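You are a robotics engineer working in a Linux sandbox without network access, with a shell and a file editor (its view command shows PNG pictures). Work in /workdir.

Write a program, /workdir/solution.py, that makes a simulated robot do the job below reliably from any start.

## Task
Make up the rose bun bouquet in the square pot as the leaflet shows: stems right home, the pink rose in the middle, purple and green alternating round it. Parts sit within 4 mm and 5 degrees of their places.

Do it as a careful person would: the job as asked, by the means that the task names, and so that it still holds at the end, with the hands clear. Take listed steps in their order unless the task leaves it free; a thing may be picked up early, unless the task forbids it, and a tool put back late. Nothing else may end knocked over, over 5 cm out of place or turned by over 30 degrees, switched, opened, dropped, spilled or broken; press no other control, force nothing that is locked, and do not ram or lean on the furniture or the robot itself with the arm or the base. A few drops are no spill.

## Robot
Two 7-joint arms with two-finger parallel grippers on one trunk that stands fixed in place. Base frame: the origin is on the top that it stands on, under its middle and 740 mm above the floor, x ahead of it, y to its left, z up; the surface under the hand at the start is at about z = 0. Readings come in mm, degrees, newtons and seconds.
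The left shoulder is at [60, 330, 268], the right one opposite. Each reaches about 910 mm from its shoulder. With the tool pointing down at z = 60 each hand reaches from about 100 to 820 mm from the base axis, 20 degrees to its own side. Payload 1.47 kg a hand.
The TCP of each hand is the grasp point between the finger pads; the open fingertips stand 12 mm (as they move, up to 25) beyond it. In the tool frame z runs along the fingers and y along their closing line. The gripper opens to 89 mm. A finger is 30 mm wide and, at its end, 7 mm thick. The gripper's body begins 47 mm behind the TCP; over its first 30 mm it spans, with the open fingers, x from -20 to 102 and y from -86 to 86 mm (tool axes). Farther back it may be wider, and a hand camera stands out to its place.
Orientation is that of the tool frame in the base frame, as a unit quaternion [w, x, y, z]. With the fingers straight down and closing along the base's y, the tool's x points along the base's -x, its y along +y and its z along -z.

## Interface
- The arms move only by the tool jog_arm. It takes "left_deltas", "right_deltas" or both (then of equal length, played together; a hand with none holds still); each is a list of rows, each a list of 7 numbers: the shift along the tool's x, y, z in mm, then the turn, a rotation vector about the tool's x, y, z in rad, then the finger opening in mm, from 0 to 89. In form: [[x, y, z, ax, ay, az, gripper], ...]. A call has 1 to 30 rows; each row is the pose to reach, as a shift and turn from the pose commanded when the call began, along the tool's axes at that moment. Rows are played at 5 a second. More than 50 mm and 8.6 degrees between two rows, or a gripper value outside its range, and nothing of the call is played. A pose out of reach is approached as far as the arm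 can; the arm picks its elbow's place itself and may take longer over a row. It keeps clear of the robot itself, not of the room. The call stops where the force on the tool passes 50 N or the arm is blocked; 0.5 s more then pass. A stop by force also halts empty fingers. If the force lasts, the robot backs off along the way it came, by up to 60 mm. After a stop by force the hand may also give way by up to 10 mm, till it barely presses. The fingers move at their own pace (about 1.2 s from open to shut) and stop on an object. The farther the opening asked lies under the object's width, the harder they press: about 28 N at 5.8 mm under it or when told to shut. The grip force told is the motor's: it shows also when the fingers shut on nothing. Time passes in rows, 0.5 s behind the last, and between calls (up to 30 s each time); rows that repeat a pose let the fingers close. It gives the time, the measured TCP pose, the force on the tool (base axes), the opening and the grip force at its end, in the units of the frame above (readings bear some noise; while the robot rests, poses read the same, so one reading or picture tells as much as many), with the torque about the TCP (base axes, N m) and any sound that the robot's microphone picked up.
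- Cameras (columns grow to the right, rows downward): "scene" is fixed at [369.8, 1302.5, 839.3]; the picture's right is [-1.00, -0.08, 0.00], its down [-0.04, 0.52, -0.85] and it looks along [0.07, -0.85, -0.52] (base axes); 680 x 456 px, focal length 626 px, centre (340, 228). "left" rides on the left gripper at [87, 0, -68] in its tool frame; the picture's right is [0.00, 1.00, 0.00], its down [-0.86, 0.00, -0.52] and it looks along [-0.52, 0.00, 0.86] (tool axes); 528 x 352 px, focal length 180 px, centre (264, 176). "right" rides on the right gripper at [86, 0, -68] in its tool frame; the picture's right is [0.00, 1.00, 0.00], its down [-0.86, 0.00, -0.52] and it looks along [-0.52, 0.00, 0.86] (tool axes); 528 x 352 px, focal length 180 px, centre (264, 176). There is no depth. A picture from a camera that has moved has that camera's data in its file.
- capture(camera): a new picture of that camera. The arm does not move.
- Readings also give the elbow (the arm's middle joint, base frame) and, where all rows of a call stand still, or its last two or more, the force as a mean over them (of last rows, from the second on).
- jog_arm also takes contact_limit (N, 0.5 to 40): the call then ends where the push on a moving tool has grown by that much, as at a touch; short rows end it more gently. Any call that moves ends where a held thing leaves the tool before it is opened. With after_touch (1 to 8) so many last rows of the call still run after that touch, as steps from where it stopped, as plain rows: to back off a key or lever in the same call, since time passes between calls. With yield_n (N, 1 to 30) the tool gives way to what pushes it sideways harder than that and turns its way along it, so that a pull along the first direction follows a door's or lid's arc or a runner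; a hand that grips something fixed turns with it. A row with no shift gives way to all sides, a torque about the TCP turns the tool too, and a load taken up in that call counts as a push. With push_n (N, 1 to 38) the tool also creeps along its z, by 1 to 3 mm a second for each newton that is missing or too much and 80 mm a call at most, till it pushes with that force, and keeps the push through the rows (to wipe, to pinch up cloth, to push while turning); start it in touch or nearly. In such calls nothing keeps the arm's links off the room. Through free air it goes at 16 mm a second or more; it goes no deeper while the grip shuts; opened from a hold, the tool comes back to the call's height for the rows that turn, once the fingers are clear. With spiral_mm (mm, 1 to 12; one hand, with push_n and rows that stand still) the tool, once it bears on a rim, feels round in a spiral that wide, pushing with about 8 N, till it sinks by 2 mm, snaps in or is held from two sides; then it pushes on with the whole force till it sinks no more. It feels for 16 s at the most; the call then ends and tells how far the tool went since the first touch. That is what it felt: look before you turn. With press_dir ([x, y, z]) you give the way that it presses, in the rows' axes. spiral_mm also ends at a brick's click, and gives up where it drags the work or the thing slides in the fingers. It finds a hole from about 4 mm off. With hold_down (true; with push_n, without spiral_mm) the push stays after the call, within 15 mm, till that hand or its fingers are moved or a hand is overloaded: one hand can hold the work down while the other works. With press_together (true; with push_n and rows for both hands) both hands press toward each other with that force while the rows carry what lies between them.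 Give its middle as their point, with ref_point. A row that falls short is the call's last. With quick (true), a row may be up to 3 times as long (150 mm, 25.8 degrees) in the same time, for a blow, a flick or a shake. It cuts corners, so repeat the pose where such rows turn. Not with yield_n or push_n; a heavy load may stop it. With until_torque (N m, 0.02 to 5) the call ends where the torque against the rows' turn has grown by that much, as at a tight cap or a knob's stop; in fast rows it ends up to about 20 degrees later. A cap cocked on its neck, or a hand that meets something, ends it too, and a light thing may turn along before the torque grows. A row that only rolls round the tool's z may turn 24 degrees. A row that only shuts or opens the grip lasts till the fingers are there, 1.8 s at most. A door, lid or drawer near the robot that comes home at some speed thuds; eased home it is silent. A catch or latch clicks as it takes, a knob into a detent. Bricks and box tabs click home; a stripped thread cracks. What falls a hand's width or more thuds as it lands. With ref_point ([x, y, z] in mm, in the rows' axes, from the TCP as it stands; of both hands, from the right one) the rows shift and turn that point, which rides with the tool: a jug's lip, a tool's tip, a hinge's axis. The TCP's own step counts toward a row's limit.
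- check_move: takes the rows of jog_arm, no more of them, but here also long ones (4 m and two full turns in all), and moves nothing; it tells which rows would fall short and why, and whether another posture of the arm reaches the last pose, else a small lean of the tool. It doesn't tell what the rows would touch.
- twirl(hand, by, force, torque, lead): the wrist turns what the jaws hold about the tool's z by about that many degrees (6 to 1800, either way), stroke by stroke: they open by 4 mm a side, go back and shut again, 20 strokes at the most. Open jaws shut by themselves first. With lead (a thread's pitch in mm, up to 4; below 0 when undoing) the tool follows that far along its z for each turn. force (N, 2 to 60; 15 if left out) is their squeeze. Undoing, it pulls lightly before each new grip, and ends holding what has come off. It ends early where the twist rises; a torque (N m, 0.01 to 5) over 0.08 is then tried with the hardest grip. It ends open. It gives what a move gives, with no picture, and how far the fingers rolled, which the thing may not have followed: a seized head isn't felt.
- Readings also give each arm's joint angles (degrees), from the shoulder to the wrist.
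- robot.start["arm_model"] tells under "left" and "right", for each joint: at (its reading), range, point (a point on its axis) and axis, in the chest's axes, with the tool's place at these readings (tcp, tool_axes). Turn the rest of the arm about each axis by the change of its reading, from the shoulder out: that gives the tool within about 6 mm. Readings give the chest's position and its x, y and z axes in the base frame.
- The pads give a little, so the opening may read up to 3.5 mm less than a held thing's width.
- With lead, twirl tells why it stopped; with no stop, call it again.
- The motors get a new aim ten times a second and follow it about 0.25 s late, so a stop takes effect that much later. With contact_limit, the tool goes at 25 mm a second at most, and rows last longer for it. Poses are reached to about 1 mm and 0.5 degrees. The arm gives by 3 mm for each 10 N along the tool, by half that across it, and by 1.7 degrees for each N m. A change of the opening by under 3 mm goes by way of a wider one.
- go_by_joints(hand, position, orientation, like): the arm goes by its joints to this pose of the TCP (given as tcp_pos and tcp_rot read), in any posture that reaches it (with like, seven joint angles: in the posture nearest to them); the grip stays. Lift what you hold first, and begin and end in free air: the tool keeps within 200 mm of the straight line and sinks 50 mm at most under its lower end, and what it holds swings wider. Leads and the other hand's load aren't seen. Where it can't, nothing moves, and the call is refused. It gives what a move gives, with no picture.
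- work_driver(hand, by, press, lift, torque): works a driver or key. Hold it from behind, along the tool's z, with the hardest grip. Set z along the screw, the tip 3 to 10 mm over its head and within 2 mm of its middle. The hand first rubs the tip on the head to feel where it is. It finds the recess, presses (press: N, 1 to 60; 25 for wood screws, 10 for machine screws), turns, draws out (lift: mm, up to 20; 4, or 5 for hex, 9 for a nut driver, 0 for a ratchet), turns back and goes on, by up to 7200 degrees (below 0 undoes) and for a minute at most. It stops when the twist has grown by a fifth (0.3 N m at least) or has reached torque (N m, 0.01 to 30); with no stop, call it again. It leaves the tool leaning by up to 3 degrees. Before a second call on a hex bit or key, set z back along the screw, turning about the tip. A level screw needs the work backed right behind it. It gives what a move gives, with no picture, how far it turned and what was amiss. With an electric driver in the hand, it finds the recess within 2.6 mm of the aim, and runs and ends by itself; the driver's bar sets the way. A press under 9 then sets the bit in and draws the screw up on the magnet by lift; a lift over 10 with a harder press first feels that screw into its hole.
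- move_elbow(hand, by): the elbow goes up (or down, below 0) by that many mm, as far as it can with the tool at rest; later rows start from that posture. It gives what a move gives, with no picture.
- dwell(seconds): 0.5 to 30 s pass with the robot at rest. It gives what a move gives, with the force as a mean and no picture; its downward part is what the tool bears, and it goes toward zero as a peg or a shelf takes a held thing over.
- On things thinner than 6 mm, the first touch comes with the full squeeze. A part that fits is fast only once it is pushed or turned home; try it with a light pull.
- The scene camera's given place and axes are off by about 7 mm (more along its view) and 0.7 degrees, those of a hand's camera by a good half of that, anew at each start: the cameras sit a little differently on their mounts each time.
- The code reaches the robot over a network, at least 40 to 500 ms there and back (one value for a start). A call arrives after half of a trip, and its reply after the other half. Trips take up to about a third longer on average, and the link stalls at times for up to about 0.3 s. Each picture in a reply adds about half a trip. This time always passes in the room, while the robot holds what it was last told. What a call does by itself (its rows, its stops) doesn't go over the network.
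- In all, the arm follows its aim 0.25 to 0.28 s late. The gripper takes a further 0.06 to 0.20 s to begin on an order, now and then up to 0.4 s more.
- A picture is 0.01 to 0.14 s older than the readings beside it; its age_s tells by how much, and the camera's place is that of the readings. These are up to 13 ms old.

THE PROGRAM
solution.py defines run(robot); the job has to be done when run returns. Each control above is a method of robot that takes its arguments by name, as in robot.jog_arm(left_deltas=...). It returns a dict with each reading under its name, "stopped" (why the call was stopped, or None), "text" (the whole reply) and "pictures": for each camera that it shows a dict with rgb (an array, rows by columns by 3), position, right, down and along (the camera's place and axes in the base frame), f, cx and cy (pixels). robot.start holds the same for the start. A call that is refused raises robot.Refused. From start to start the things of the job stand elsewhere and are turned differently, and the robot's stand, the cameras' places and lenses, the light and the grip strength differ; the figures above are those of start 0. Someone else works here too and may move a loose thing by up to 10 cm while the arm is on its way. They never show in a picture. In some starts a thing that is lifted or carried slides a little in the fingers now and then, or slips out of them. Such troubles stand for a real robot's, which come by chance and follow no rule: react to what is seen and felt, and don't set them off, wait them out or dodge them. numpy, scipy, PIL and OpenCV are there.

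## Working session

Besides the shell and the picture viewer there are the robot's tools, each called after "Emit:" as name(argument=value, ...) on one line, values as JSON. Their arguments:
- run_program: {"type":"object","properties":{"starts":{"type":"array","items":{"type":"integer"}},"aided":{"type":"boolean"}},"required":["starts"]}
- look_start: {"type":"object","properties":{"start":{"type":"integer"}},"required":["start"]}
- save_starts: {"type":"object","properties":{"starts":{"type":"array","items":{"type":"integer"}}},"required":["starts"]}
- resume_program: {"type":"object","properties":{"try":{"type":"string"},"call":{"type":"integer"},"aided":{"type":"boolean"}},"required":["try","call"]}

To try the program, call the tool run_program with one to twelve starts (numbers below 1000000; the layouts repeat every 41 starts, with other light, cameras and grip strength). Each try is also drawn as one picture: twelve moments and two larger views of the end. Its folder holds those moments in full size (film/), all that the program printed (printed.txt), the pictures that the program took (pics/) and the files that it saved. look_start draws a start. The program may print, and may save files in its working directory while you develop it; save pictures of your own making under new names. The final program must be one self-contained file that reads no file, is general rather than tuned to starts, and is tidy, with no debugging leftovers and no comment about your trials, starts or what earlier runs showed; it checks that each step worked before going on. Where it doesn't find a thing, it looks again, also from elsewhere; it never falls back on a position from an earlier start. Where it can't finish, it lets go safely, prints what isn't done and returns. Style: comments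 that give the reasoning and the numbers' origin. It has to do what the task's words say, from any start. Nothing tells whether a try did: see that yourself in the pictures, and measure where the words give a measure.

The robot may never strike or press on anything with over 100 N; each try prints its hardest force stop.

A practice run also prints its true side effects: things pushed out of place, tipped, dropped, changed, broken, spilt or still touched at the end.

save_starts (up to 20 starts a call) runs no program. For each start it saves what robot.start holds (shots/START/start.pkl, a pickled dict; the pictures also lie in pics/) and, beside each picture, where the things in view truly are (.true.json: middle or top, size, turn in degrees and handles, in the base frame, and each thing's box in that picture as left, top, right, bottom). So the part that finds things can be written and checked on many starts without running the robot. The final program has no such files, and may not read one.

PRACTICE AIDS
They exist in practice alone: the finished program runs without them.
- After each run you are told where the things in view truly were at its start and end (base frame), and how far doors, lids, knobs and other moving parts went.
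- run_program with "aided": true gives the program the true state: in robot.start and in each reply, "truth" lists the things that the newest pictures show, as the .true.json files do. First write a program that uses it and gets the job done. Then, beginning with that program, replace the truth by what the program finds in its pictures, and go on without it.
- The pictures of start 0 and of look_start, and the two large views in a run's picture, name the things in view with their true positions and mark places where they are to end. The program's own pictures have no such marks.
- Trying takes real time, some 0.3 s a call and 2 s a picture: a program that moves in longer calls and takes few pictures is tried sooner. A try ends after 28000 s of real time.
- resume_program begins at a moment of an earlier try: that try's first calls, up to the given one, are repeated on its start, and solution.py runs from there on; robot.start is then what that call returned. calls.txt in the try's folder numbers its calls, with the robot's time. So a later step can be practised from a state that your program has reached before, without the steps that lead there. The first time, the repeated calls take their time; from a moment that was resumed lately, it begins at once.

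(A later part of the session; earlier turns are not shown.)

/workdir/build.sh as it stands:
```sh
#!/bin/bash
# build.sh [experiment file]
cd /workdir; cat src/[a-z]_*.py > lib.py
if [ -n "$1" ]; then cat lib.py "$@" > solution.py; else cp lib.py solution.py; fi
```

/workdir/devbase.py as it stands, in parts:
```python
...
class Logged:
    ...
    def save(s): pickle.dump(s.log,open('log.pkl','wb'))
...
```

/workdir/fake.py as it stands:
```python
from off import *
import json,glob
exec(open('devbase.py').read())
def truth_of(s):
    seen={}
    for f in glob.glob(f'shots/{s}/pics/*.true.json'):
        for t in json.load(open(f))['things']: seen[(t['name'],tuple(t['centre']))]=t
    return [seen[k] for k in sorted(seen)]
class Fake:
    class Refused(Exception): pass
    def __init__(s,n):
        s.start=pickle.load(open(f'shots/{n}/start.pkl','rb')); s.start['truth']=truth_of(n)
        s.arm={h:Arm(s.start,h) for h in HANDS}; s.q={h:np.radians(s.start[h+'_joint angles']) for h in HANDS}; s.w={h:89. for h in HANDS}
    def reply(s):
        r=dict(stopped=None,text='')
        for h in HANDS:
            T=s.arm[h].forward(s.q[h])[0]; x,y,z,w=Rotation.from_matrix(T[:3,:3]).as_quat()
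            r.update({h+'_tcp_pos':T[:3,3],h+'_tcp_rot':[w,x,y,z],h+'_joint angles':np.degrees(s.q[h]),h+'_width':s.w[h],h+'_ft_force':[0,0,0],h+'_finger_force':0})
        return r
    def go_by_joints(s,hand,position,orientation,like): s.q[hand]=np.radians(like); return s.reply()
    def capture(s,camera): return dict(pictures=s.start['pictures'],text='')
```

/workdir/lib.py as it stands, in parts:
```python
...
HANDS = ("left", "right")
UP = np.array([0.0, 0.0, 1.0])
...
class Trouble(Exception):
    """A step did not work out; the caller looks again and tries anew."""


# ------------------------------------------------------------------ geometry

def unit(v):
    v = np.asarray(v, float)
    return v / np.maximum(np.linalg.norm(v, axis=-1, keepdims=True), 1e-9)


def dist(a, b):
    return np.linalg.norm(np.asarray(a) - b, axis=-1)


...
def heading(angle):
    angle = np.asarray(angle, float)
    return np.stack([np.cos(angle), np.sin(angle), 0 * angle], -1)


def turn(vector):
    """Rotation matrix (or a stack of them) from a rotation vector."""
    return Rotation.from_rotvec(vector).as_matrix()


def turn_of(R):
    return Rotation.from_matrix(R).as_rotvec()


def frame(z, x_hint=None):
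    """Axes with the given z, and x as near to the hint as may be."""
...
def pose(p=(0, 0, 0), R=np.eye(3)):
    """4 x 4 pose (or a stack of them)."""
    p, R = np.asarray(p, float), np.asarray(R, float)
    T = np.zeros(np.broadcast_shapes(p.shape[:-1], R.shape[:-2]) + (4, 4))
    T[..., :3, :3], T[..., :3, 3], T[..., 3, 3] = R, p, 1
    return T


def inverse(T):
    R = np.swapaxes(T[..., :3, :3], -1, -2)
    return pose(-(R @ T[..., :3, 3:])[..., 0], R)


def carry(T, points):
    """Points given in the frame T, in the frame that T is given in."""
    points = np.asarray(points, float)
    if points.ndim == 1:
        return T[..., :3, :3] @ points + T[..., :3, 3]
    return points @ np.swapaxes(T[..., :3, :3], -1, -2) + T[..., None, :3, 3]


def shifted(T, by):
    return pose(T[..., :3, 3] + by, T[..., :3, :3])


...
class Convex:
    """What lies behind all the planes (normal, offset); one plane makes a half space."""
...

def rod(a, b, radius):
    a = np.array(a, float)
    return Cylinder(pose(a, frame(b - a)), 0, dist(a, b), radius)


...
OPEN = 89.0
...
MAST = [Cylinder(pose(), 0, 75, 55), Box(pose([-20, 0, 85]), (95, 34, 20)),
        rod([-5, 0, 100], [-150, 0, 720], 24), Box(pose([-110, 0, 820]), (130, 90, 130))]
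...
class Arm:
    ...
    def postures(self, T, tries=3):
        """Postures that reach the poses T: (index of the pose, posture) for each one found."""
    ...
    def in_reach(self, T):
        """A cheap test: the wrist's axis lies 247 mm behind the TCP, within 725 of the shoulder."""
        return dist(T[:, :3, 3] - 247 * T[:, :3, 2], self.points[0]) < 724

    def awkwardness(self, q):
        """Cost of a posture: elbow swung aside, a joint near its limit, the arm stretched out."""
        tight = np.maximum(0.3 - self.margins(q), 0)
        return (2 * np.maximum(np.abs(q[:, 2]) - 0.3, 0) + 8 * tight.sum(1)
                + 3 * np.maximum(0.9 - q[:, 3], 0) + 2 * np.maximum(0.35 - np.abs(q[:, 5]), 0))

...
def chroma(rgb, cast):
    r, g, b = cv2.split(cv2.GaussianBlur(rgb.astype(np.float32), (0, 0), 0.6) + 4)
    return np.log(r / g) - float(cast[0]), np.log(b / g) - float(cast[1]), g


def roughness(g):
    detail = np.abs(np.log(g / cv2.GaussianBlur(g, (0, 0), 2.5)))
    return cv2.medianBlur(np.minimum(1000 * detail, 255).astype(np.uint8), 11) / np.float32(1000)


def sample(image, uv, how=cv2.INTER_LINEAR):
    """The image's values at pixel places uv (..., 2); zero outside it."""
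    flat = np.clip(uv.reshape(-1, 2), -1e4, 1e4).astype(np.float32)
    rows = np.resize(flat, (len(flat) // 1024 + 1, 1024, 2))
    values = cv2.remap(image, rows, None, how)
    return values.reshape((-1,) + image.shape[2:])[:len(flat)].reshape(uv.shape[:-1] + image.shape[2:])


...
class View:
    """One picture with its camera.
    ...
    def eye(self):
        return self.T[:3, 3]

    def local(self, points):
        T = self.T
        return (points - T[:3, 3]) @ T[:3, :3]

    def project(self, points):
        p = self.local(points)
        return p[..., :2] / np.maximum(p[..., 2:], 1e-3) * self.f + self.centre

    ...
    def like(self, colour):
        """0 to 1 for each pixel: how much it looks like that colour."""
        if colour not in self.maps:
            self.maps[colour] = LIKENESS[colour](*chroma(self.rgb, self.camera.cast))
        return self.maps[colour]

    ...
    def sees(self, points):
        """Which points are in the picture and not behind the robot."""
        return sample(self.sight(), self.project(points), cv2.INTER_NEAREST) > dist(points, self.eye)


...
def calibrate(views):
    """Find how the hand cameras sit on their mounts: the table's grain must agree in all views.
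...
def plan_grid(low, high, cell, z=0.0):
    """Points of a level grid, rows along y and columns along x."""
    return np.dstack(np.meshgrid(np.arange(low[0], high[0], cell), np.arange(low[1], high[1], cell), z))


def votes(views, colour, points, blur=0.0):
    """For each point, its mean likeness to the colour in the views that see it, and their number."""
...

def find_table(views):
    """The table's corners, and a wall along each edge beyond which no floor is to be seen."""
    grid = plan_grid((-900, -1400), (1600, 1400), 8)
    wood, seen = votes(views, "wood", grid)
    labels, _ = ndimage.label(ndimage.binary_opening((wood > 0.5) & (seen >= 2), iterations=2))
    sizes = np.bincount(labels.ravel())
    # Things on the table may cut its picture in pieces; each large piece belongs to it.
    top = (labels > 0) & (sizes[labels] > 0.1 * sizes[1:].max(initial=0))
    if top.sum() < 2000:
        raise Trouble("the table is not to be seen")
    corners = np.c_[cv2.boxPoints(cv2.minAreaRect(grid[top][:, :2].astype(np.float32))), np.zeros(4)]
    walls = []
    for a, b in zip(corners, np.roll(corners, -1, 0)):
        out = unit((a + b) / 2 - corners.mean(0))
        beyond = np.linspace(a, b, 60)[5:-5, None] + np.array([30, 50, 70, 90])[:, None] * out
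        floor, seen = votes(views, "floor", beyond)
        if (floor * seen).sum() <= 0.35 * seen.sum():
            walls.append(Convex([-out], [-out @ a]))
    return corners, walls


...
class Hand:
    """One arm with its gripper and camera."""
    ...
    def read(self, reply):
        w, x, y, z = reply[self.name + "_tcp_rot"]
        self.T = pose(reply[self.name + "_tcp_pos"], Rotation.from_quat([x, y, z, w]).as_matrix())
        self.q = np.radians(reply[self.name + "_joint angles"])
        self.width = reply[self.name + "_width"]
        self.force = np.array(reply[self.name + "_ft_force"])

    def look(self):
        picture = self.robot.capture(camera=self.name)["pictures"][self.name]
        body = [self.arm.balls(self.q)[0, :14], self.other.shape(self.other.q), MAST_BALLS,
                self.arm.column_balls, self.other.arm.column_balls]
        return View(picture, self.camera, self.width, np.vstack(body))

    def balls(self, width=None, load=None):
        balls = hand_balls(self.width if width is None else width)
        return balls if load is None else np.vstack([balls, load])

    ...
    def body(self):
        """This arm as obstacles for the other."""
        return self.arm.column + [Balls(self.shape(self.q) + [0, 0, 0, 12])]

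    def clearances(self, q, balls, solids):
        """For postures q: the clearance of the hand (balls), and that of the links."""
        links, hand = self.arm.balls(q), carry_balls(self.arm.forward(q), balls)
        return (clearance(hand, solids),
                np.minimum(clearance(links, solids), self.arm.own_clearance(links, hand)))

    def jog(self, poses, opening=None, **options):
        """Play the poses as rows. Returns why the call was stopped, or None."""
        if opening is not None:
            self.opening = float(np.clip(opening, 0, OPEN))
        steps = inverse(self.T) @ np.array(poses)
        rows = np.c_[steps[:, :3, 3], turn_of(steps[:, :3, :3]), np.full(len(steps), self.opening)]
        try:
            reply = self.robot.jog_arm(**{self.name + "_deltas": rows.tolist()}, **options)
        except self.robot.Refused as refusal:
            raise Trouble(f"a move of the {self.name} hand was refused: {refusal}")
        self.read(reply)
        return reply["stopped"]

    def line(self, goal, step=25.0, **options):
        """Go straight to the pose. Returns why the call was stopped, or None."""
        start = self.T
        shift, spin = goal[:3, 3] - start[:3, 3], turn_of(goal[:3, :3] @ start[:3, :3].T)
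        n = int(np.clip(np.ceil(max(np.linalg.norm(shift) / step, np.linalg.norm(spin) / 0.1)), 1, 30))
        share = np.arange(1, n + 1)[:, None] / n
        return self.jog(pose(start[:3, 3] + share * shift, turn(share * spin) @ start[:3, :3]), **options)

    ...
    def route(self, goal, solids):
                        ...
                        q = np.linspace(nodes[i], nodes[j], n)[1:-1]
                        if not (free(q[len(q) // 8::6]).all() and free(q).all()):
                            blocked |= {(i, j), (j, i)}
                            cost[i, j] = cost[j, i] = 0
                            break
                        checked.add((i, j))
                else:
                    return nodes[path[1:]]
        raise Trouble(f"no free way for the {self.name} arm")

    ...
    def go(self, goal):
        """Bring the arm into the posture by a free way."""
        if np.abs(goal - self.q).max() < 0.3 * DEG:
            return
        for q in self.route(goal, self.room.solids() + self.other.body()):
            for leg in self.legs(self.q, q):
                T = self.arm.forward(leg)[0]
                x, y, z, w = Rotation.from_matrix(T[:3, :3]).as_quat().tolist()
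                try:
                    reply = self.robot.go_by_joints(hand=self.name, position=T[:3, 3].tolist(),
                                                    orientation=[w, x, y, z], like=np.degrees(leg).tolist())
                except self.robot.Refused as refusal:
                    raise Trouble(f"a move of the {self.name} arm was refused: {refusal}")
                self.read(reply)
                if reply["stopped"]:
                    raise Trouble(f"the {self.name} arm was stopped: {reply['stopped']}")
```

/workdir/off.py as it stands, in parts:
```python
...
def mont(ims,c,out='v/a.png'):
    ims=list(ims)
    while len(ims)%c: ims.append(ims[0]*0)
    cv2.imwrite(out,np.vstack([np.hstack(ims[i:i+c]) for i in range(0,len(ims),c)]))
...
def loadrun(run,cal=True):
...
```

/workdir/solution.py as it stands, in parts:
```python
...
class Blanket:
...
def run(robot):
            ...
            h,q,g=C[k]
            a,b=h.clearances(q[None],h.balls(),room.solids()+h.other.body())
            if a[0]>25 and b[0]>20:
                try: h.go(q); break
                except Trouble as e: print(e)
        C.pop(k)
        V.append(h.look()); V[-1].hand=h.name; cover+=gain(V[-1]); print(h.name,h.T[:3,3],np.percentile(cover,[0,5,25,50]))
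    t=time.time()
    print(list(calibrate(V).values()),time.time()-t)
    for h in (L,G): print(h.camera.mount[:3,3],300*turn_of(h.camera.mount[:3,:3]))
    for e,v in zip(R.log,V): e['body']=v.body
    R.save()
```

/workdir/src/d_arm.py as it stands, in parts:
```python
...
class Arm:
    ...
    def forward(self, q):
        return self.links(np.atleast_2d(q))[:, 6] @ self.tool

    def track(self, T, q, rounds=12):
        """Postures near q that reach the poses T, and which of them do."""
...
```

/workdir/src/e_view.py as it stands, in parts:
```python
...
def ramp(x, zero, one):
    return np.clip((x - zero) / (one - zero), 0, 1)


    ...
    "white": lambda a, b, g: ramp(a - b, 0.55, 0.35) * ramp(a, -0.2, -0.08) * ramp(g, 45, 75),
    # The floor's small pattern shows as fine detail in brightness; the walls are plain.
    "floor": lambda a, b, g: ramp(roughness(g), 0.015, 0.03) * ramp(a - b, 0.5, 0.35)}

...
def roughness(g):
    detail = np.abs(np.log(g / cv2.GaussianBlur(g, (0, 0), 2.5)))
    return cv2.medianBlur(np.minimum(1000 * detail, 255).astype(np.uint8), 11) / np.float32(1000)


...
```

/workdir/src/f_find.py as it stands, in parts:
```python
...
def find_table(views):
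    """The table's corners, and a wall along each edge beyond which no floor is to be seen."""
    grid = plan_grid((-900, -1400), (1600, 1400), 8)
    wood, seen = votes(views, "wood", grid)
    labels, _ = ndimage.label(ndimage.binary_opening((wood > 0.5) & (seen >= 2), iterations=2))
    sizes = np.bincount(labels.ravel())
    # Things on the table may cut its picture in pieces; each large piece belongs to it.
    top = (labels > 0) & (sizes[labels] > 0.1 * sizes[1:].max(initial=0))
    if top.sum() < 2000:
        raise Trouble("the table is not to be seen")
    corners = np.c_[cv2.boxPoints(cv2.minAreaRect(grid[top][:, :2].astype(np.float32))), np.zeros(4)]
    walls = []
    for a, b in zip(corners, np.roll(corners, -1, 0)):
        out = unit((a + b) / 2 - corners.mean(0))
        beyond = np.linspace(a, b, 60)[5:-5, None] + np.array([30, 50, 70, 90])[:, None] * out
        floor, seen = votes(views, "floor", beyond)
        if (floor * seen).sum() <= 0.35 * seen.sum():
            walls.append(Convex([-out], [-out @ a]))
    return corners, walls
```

View /workdir/v/a.png

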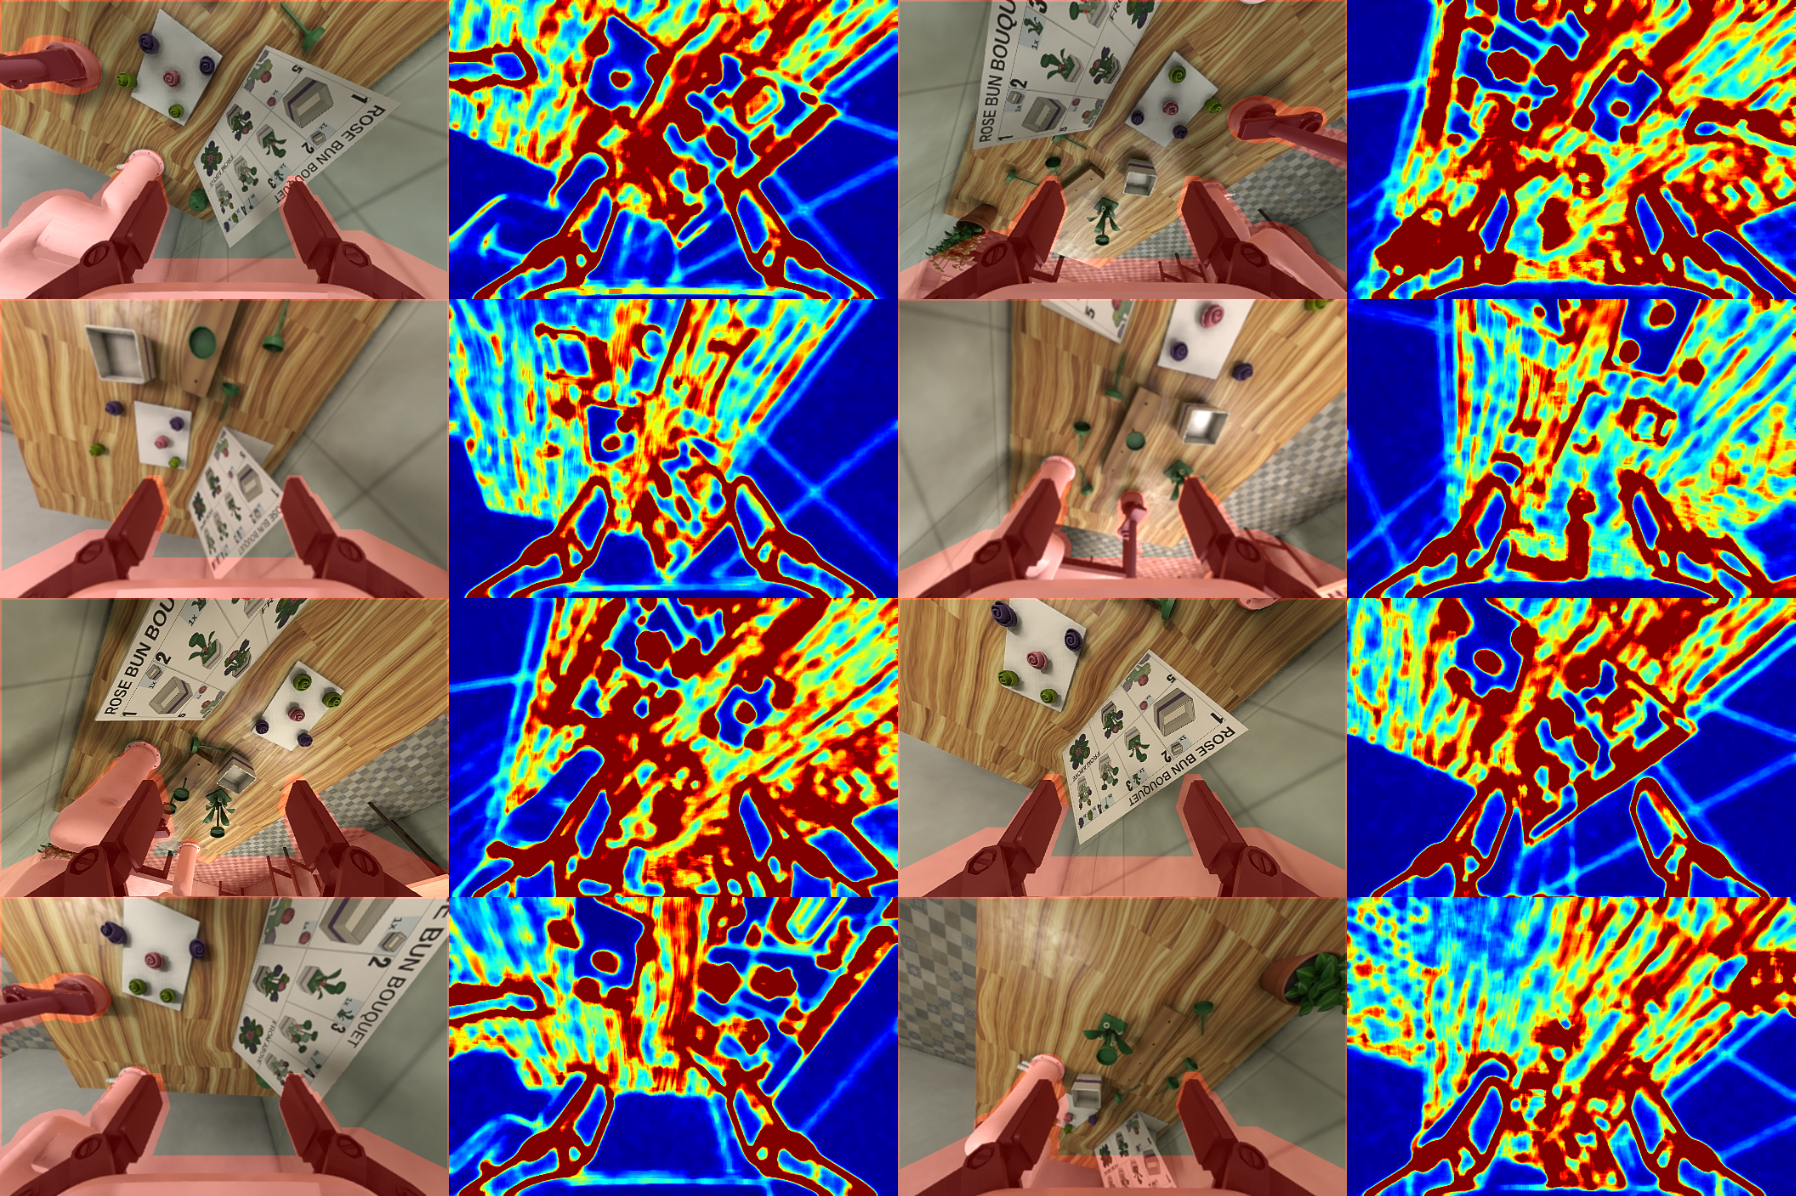

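```bash
cd /workdir; cat > t1.py <<'E'
from off import *
for s in (0,2,5,9,17,26):
    V=loadrun(f'008_start{s}',0)[:8]
    corners,_=find_table(V); o=[]
    for a, b in zip(corners, np.roll(corners, -1, 0)):
        out = unit((a + b) / 2 - corners.mean(0))
        beyond = np.linspace(a, b, 60)[3:-3, None] + np.array([50, 80, 110, 140])[:, None] * out
        floor, seen = votes(V, "floor", beyond)
        o.append(f'{np.degrees(np.arctan2(out[1],out[0])):5.0f} d={out@a:5.0f} {(floor*seen).sum()/seen.sum():.2f} {(floor[seen>0]>.7).mean():.2f} n={seen.sum():4.0f}')
    print(s,' | '.join(o))
E
python3 t1.py
```

```text
0  -136 d=  348 0.07 0.01 n= 463 |   -46 d=  647 0.48 0.24 n= 876 |    44 d= 1167 0.89 0.81 n= 402 |   134 d=  249 0.83 0.79 n= 556
2  -135 d=  286 0.71 0.67 n= 768 |   -45 d= 1196 0.10 0.00 n= 446 |    45 d=  614 0.37 0.16 n= 568 |   135 d=  308 0.91 0.89 n= 290
5   -90 d=  385 0.73 0.77 n= 649 |    -0 d= 1190 0.04 0.01 n= 503 |    90 d=  507 0.43 0.27 n= 668 |   180 d=  301 0.81 0.70 n= 346
9  -136 d=  309 0.72 0.58 n= 248 |   -46 d=  488 0.84 0.73 n= 808 |    44 d= 1203 0.10 0.09 n= 467 |   134 d=  415 0.40 0.18 n= 690
17   -90 d=  400 0.03 0.00 n= 401 |     0 d=  708 0.48 0.19 n= 617 |    90 d= 1112 0.75 0.65 n= 424 |   180 d=  196 0.78 0.63 n= 599
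26  -180 d=   92 0.84 0.77 n= 452 |   -90 d=  696 0.03 0.00 n= 731 |     0 d=  800 0.54 0.25 n= 704 |    90 d=  796 0.88 0.84 n= 270
```

```bash
cd /workdir; python3 - <<'E'
s=open('src/e_view.py').read()
s=s.replace('''    # The floor's small pattern shows as fine detail in brightness; the walls are plain.
    "floor": lambda a, b, g: ramp(roughness(g), 0.015, 0.03) * ramp(a - b, 0.5, 0.35)}''','''    # Walls are plain (a roughness under 0.01), while the patterned floor has 0.03 or more.
    "plain": lambda a, b, g: ramp(roughness(g), 0.02, 0.012)}''')
open('src/e_view.py','w').write(s)
s=open('src/f_find.py').read()
a=s.index('        beyond = np.linspace'); b=s.index('    return corners, walls')
s=s[:a]+'''        beyond = np.linspace(a, b, 60)[3:-3, None] + np.array([40, 60, 80, 100])[:, None] * out
        plain, seen = votes(views, "plain", beyond)
        if (plain * seen).sum() >= 0.15 * seen.sum():
            walls.append(Convex([-out], [10 - out @ a]))
'''+s[b:]
s=s.replace('beyond which no floor is to be seen','where something plain is seen instead of the floor')
open('src/f_find.py','w').write(s)
E
./build.sh; sed -i 's/"floor"/"plain"/; s/\[50, 80, 110, 140\]/[40,60,80,100]/' t1.py; python3 t1.py
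```

```text
0  -136 d=  348 0.90 0.89 n= 479 |   -46 d=  647 0.35 0.07 n= 904 |    44 d= 1167 0.00 0.00 n= 418 |   134 d=  249 0.14 0.11 n= 568
2  -135 d=  286 0.21 0.11 n= 789 |   -45 d= 1196 0.83 0.74 n= 465 |    45 d=  614 0.37 0.16 n= 607 |   135 d=  308 0.00 0.00 n= 297
5   -90 d=  385 0.24 0.19 n= 685 |    -0 d= 1190 0.93 0.85 n= 523 |    90 d=  507 0.39 0.22 n= 688 |   180 d=  301 0.13 0.16 n= 374
9  -136 d=  309 0.13 0.08 n= 256 |   -46 d=  488 0.12 0.11 n= 814 |    44 d= 1203 0.87 0.79 n= 492 |   134 d=  415 0.40 0.17 n= 721
17   -90 d=  400 0.94 0.88 n= 412 |     0 d=  708 0.29 0.04 n= 630 |    90 d= 1112 0.14 0.13 n= 440 |   180 d=  196 0.17 0.10 n= 599
26  -180 d=   92 0.10 0.10 n= 463 |   -90 d=  696 0.95 0.87 n= 757 |     0 d=  800 0.22 0.06 n= 719 |    90 d=  796 0.06 0.00 n= 284
```

```bash
cd /workdir; cat > t1.py <<'E'
from off import *
def rough(g,s,m):
    detail = np.abs(np.log(g / cv2.GaussianBlur(g, (0, 0), s)))
    return cv2.medianBlur(np.minimum(1000 * detail, 255).astype(np.uint8), m) / np.float32(1000)
for s in (0,2,5,9,17,26):
    V=loadrun(f'008_start{s}',0)[:8]
    corners,_=find_table(V); o=[]
    R=[rough(chroma(v.rgb,(0,0))[2],2.5,21) for v in V]
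    for a, b in zip(corners, np.roll(corners, -1, 0)):
        out = unit((a + b) / 2 - corners.mean(0))
        P = (np.linspace(a, b, 60)[3:-3, None] + np.arange(40,300,20)[:, None] * out).reshape(-1,3)
        r=np.concatenate([sample(x,v.project(P))[v.sees(P)&(dist(P,v.eye)<2.3*v.eye[2])] for x,v in zip(R,V)])
        o.append(f'{np.degrees(np.arctan2(out[1],out[0])):5.0f} d={out@a:5.0f} {np.percentile(r,[15,30,50])*1000 if len(r) else 0} n={len(r):4.0f}')
    print(s,' | '.join(o))
E
python3 t1.py
```

```text
0  -136 d=  348 [2. 3. 3.] n= 865 |   -46 d=  647 [ 3.    5.33 14.07] n=2231 |    44 d= 1167 [42.58 49.53 57.91] n= 343 |   134 d=  249 [29.98 46.84 58.04] n=1435
2  -135 d=  286 [19.38 29.08 36.47] n=2187 |   -45 d= 1196 [3. 3. 4.] n= 750 |    45 d=  614 [ 3.    4.05 10.  ] n=1233 |   135 d=  308 [39.   46.29 54.95] n= 706
5   -90 d=  385 [21.11 36.48 45.81] n=1817 |    -0 d= 1190 [2. 3. 4.] n= 367 |    90 d=  507 [ 2.  3. 10.] n=1623 |   180 d=  301 [39.04 43.96 54.05] n= 427
9  -136 d=  309 [27.13 52.16 65.66] n= 401 |   -46 d=  488 [19.49 32.14 44.97] n=2375 |    44 d= 1203 [2. 3. 3.] n= 904 |   134 d=  415 [3. 4. 8.] n=1478
17   -90 d=  400 [2. 3. 3.] n=1163 |     0 d=  708 [ 3.  6. 15.] n=1720 |    90 d= 1112 [23.39 37.14 50.  ] n=1169 |   180 d=  196 [28.03 42.69 53.2 ] n=1449
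26  -180 d=   92 [25.04 41.52 52.39] n=1248 |   -90 d=  696 [2. 3. 4.] n=1743 |     0 d=  800 [ 5.   14.87 28.94] n=1887 |    90 d=  796 [47.23 55.87 65.  ] n= 209
```

```bash
cd /workdir; cat > t1.py <<'E'
from off import *
V=loadrun('008_start17')
ims=[]
for k in (4,5,6):
    v=V[k]
    im=v.rgb[...,::-1].copy(); im=cv2.resize(im,None,fx=1.2,fy=1.2); im=np.clip(im*1.4,0,255).astype(np.uint8)
    for y in (-400,-450,-500,-550,-600):
        P=np.array([[708,y,z] for z in (-100,0,100,200)],float)
        if v.local(P)[:,2].min()>20: cv2.polylines(im,[(v.project(P)*1.2).astype(np.int32)],False,(0,0,255),1)
    ims.append(im)
V=loadrun('008_start26')
for k in (4,5,6):
    v=V[k]
    im=v.rgb[...,::-1].copy(); im=cv2.resize(im,None,fx=1.2,fy=1.2); im=np.clip(im*1.4,0,255).astype(np.uint8)
    for y in (-696,-746,-796,-846):
        P=np.array([[800,y,z] for z in (-100,0,100,200)],float)
        if v.local(P)[:,2].min()>20: cv2.polylines(im,[(v.project(P)*1.2).astype(np.int32)],False,(0,0,255),1)
    ims.append(im)
mont(ims,3)
E
python3 t1.py
```

```text
(no output)
```

View /workdir/v/a.png

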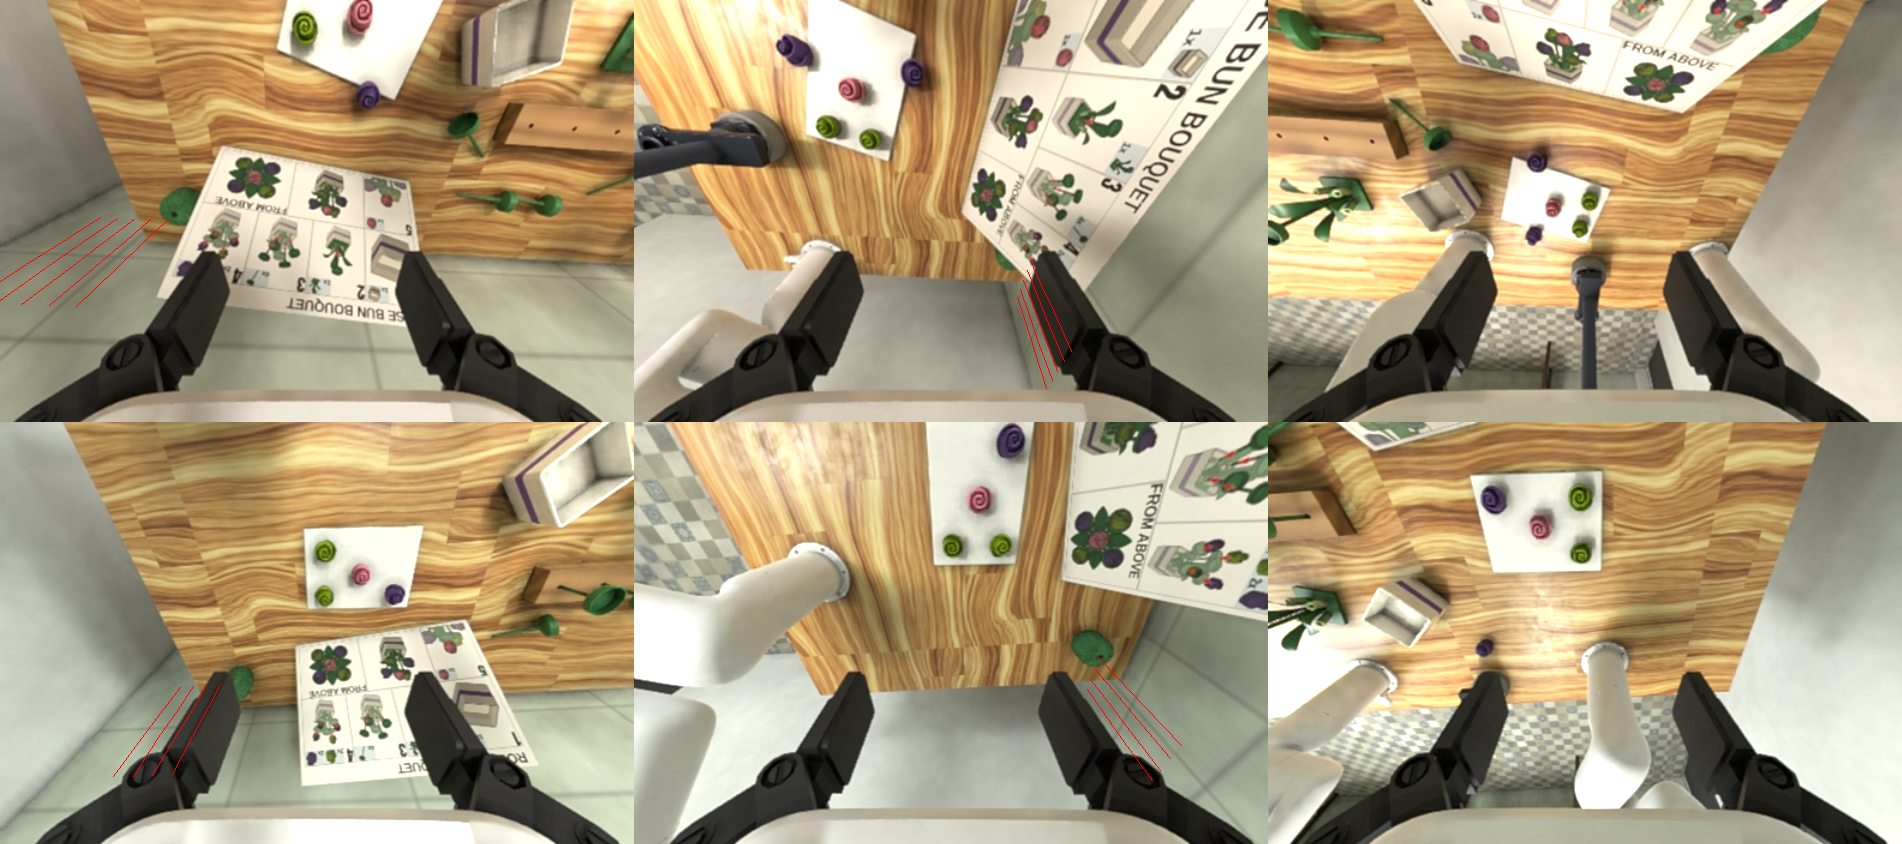

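```bash
cd /workdir; python3 - <<'E'
s=open('src/e_view.py').read()
s=s.replace(''',
    # Walls are plain (a roughness under 0.01), while the patterned floor has 0.03 or more.
    "plain": lambda a, b, g: ramp(roughness(g), 0.02, 0.012)}''',''',
    # A wall's fine detail stays under 0.006 of its brightness; the patterned floor has over 0.018.
    "plain": lambda a, b, g: ramp(roughness(g, 21), 0.014, 0.008)}''')
s=s.replace('def roughness(g):','def roughness(g, size):').replace('astype(np.uint8), 11)','astype(np.uint8), size)')
open('src/e_view.py','w').write(s)
s=open('src/f_find.py').read()
s=s.replace('def find_table(views):','def find_table(views, feet):')
a=s.index('        beyond = np.linspace'); b=s.index('    return corners, walls')
s=s[:a]+'''        beyond = np.linspace(a, b, 60)[3:-3, None] + np.arange(40, 300, 20)[:, None] * out
        # Only steep rays reach the floor before they meet something else.
        plain = np.concatenate([sample(v.like("plain"), v.project(beyond))[
            v.sees(beyond) & (dist(beyond, v.eye) < 2.3 * v.eye[2])] for v in views])
        if len(plain) < 50 or plain.mean() > 0.12:
            # A wall cannot stand within the 155 mm that a shoulder sweeps.
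            walls.append(Convex([-out], [-max(out @ a - 10, (feet @ out).max() + 155)]))
'''+s[b:]
open('src/f_find.py','w').write(s)
s=open('src/c_solids.py').read()
s=s.replace('''def rod(''','''class Blanket(Convex):
    """Everything under a height, but for a well round each arm's foot."""

    def __init__(self, height, feet):
        super().__init__([UP], [height])
        self.feet = feet

    def distance(self, points):
        well = 240 - dist(points[:, None, :2], self.feet[:, :2]).min(1)
        return np.maximum(super().distance(points), np.minimum(well, points[:, 2] - 170))


def rod(''')
open('src/c_solids.py','w').write(s)
E
cat > src/h_room.py <<'E'
# ------------------------------------------------------------------ the room

TABLE = Convex([UP], [0])


class Room:
    """What is known of the surroundings, and the looking round that finds it out."""

    def __init__(self, robot):
        self.hands = [Hand(robot, name, self) for name in HANDS]
        self.hands[0].other, self.hands[1].other = self.hands[::-1]
        self.feet = np.array([hand.arm.foot for hand in self.hands])
        self.rng = np.random.default_rng(0)
        self.corners, self.walls = None, []
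        # Till they are found, things may stand anywhere; the tallest, a plant, is 300 mm high.
        self.things = [Blanket(300, self.feet)]

    def solids(self):
        return [TABLE] + MAST + self.walls + self.things

    def on_table(self, points, margin):
        sides = unit(self.corners[[1, 3]] - self.corners[0])
        half = dist(self.corners[[1, 3]], self.corners[0]) / 2
        return (np.abs((points - self.corners.mean(0)) @ sides.T) < half - margin).all(-1)

    def first_look(self):
        """Rise and turn each wrist round: that shows the table and the walls, with the arms still."""
        views = []
        for hand in self.hands:
            hand.line(shifted(hand.T, UP * max(400 - hand.T[2, 3], 0)), 45)
        for hand in self.hands:
            for roll in np.radians([135, 45, -45, -135]) * (1 if hand.q[6] > 0 else -1):
                if hand.try_to_go(np.r_[hand.q[:6], roll]):
                    views.append(hand.look())
        self.corners, self.walls = find_table(views, self.feet)
        return views

    def look_round(self, views, more):
        """Add views from high up, each where it shows most of what has been seen least."""
        cells = plan_grid(self.corners.min(0), self.corners.max(0), 50).reshape(-1, 3)
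        cells = cells[self.on_table(cells, 10) & (dist(cells[:, None], self.feet).min(1) < 900)]

        def worth(view, points):
            return view.sees(points) * np.minimum(1, (520 / dist(points, view.eye)) ** 4)

        stations = []
        for hand in self.hands:
            n, view = 300, hand.blank_view()
            T = pose(self.rng.choice(cells, n) + UP * self.rng.uniform(355, 420, (n, 1)),
                     frame(np.tile(-UP, (n, 1)), heading(self.rng.uniform(0, 2 * np.pi, n))))
            T = T[hand.arm.in_reach(T)]
            for i, q in zip(*hand.arm.postures(T, 1)):
                stations.append((hand, q, worth(view, carry(view.tool @ inverse(T[i]), cells))
                                 / (1 + hand.arm.awkwardness(q[None])[0] / 3)))
        cover = sum((worth(view, cells) for view in views), np.zeros(len(cells)))
        for _ in range(more):
            # Each camera needs seven views or so to be calibrated.
            few = {hand: sum(v.camera is hand.camera for v in views) < 7 for hand in self.hands}
            stations.sort(key=lambda s: (s[2] @ np.exp(-cover / 1.5)) * (1 + few[s[0]]))
            while stations:
                hand, q, _ = stations.pop()
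                if hand.fits(q, 25, 15) and hand.try_to_go(q):
                    views.append(hand.look())
                    cover += worth(views[-1], cells)
                    break
        return views


E
python3 - <<'E'
s=open('/workdir/src/g_hand.py').read()
s=s.replace('''    def balls(self, width''','''    def blank_view(self):
        """A view that tells what this camera can see past its own open fingers."""
        return View(self.robot.start["pictures"][self.name], self.camera, OPEN)

    def balls(self, width''')
s=s.replace('''    def jog(self''','''    def fits(self, q, hand_gap, link_gap):
        hand, links = self.clearances(q[None], self.balls(load=self.load),
                                      self.room.solids() + self.other.body())
        return hand[0] > hand_gap and links[0] > link_gap

    def jog(self''')
s=s.replace('''        raise Trouble(f"no free way''','''        raise NoWay(f"no free way''')
s=s.rstrip('\n')+'''

    def try_to_go(self, goal):
        try:
            self.go(goal)
        except NoWay:
            return False
        return True


'''
s=s.replace('''raise Trouble(f"a move of the {self.name} arm was refused''','''raise NoWay(f"a move of the {self.name} arm was refused''')
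open('/workdir/src/g_hand.py','w').write(s)
s=open('/workdir/src/a_head.py').read()
s=s.replace('''tries anew."""
''','''tries anew."""


class NoWay(Trouble):
    """An arm cannot get there; it has not touched anything."""
''')
open('/workdir/src/a_head.py','w').write(s)
E
cat > x3.py <<'E'
def run(robot):
    R=Logged(robot,False); room=Room(R)
    V=room.first_look(); print([(w.normals,w.offsets) for w in room.walls])
    room.look_round(V,10)
    print(list(calibrate(V).values()),[sum(v.camera is h.camera for v in V) for h in room.hands])
    for h in room.hands: print(h.camera.mount[:3,3],300*turn_of(h.camera.mount[:3,:3]))
    pickle.dump({h.name:h.camera.mount for h in room.hands},open('mount.pkl','wb'))
    for e,v in zip(R.log,V): e['body']=v.body
    R.save()
E
./build.sh devbase.py x3.py; cat > t1.py <<'E'
from fake import *
exec(open('x3.py').read().split("    print(list")[0].replace('room.first_look()','room.first_look()'))
import lib
V0=loadrun('008_start9',0)[:8]
ft=lib.find_table
lib.find_table=lambda v,f:ft(V0,f)
t=time.time();run(Fake(9));print(time.time()-t)
E
python3 t1.py
```

```text
Traceback (most recent call last):
  File "/workdir/t1.py", line 7, in <module>
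    t=time.time();run(Fake(9));print(time.time()-t)
                  ~~~^^^^^^^^^
  File "<string>", line 3, in run
  File "/workdir/lib.py", line 927, in first_look
    hand.line(shifted(hand.T, UP * max(400 - hand.T[2, 3], 0)), 45)
    ~~~~~~~~~^^^^^^^^^^^^^^^^^^^^^^^^^^^^^^^^^^^^^^^^^^^^^^^^^^^^^^
  File "/workdir/lib.py", line 801, in line
    return self.jog(pose(start[:3, 3] + share * shift, turn(share * spin) @ start[:3, :3]), **options)
           ~~~~~~~~^^^^^^^^^^^^^^^^^^^^^^^^^^^^^^^^^^^^^^^^^^^^^^^^^^^^^^^^^^^^^^^^^^^^^^^^^^^^^^^^^^^
  File "/workdir/lib.py", line 789, in jog
    reply = self.robot.jog_arm(**{self.name + "_deltas": rows.tolist()}, **options)
            ^^^^^^^^^^^^^^^^^^
  File "<string>", line 7, in __getattr__
AttributeError: 'Fake' object has no attribute 'jog_arm'
```

```bash
cd /workdir; python3 - <<'E'
s=open('fake.py').read()
s+='''    def jog_arm(s,**kw):
        for h in HANDS:
            if h+'_deltas' in kw:
                T0=s.arm[h].forward(s.q[h])[0]
                for r in kw[h+'_deltas']:
                    q,ok=s.arm[h].track((T0@pose(r[:3],turn(r[3:6])))[None],s.q[h][None]); s.q[h]=q[0]; s.w[h]=r[6]
        return s.reply()
'''
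open('fake.py','w').write(s)
E
python3 t1.py
```

```text
[(array([[-0.7 ,  0.71, -0.  ]]), array([-478.29])), (array([[-0.71, -0.7 , -0.  ]]), array([-1192.65])), (array([[ 0.7 , -0.71, -0.  ]]), array([-405.3]))]
6.290188789367676
```

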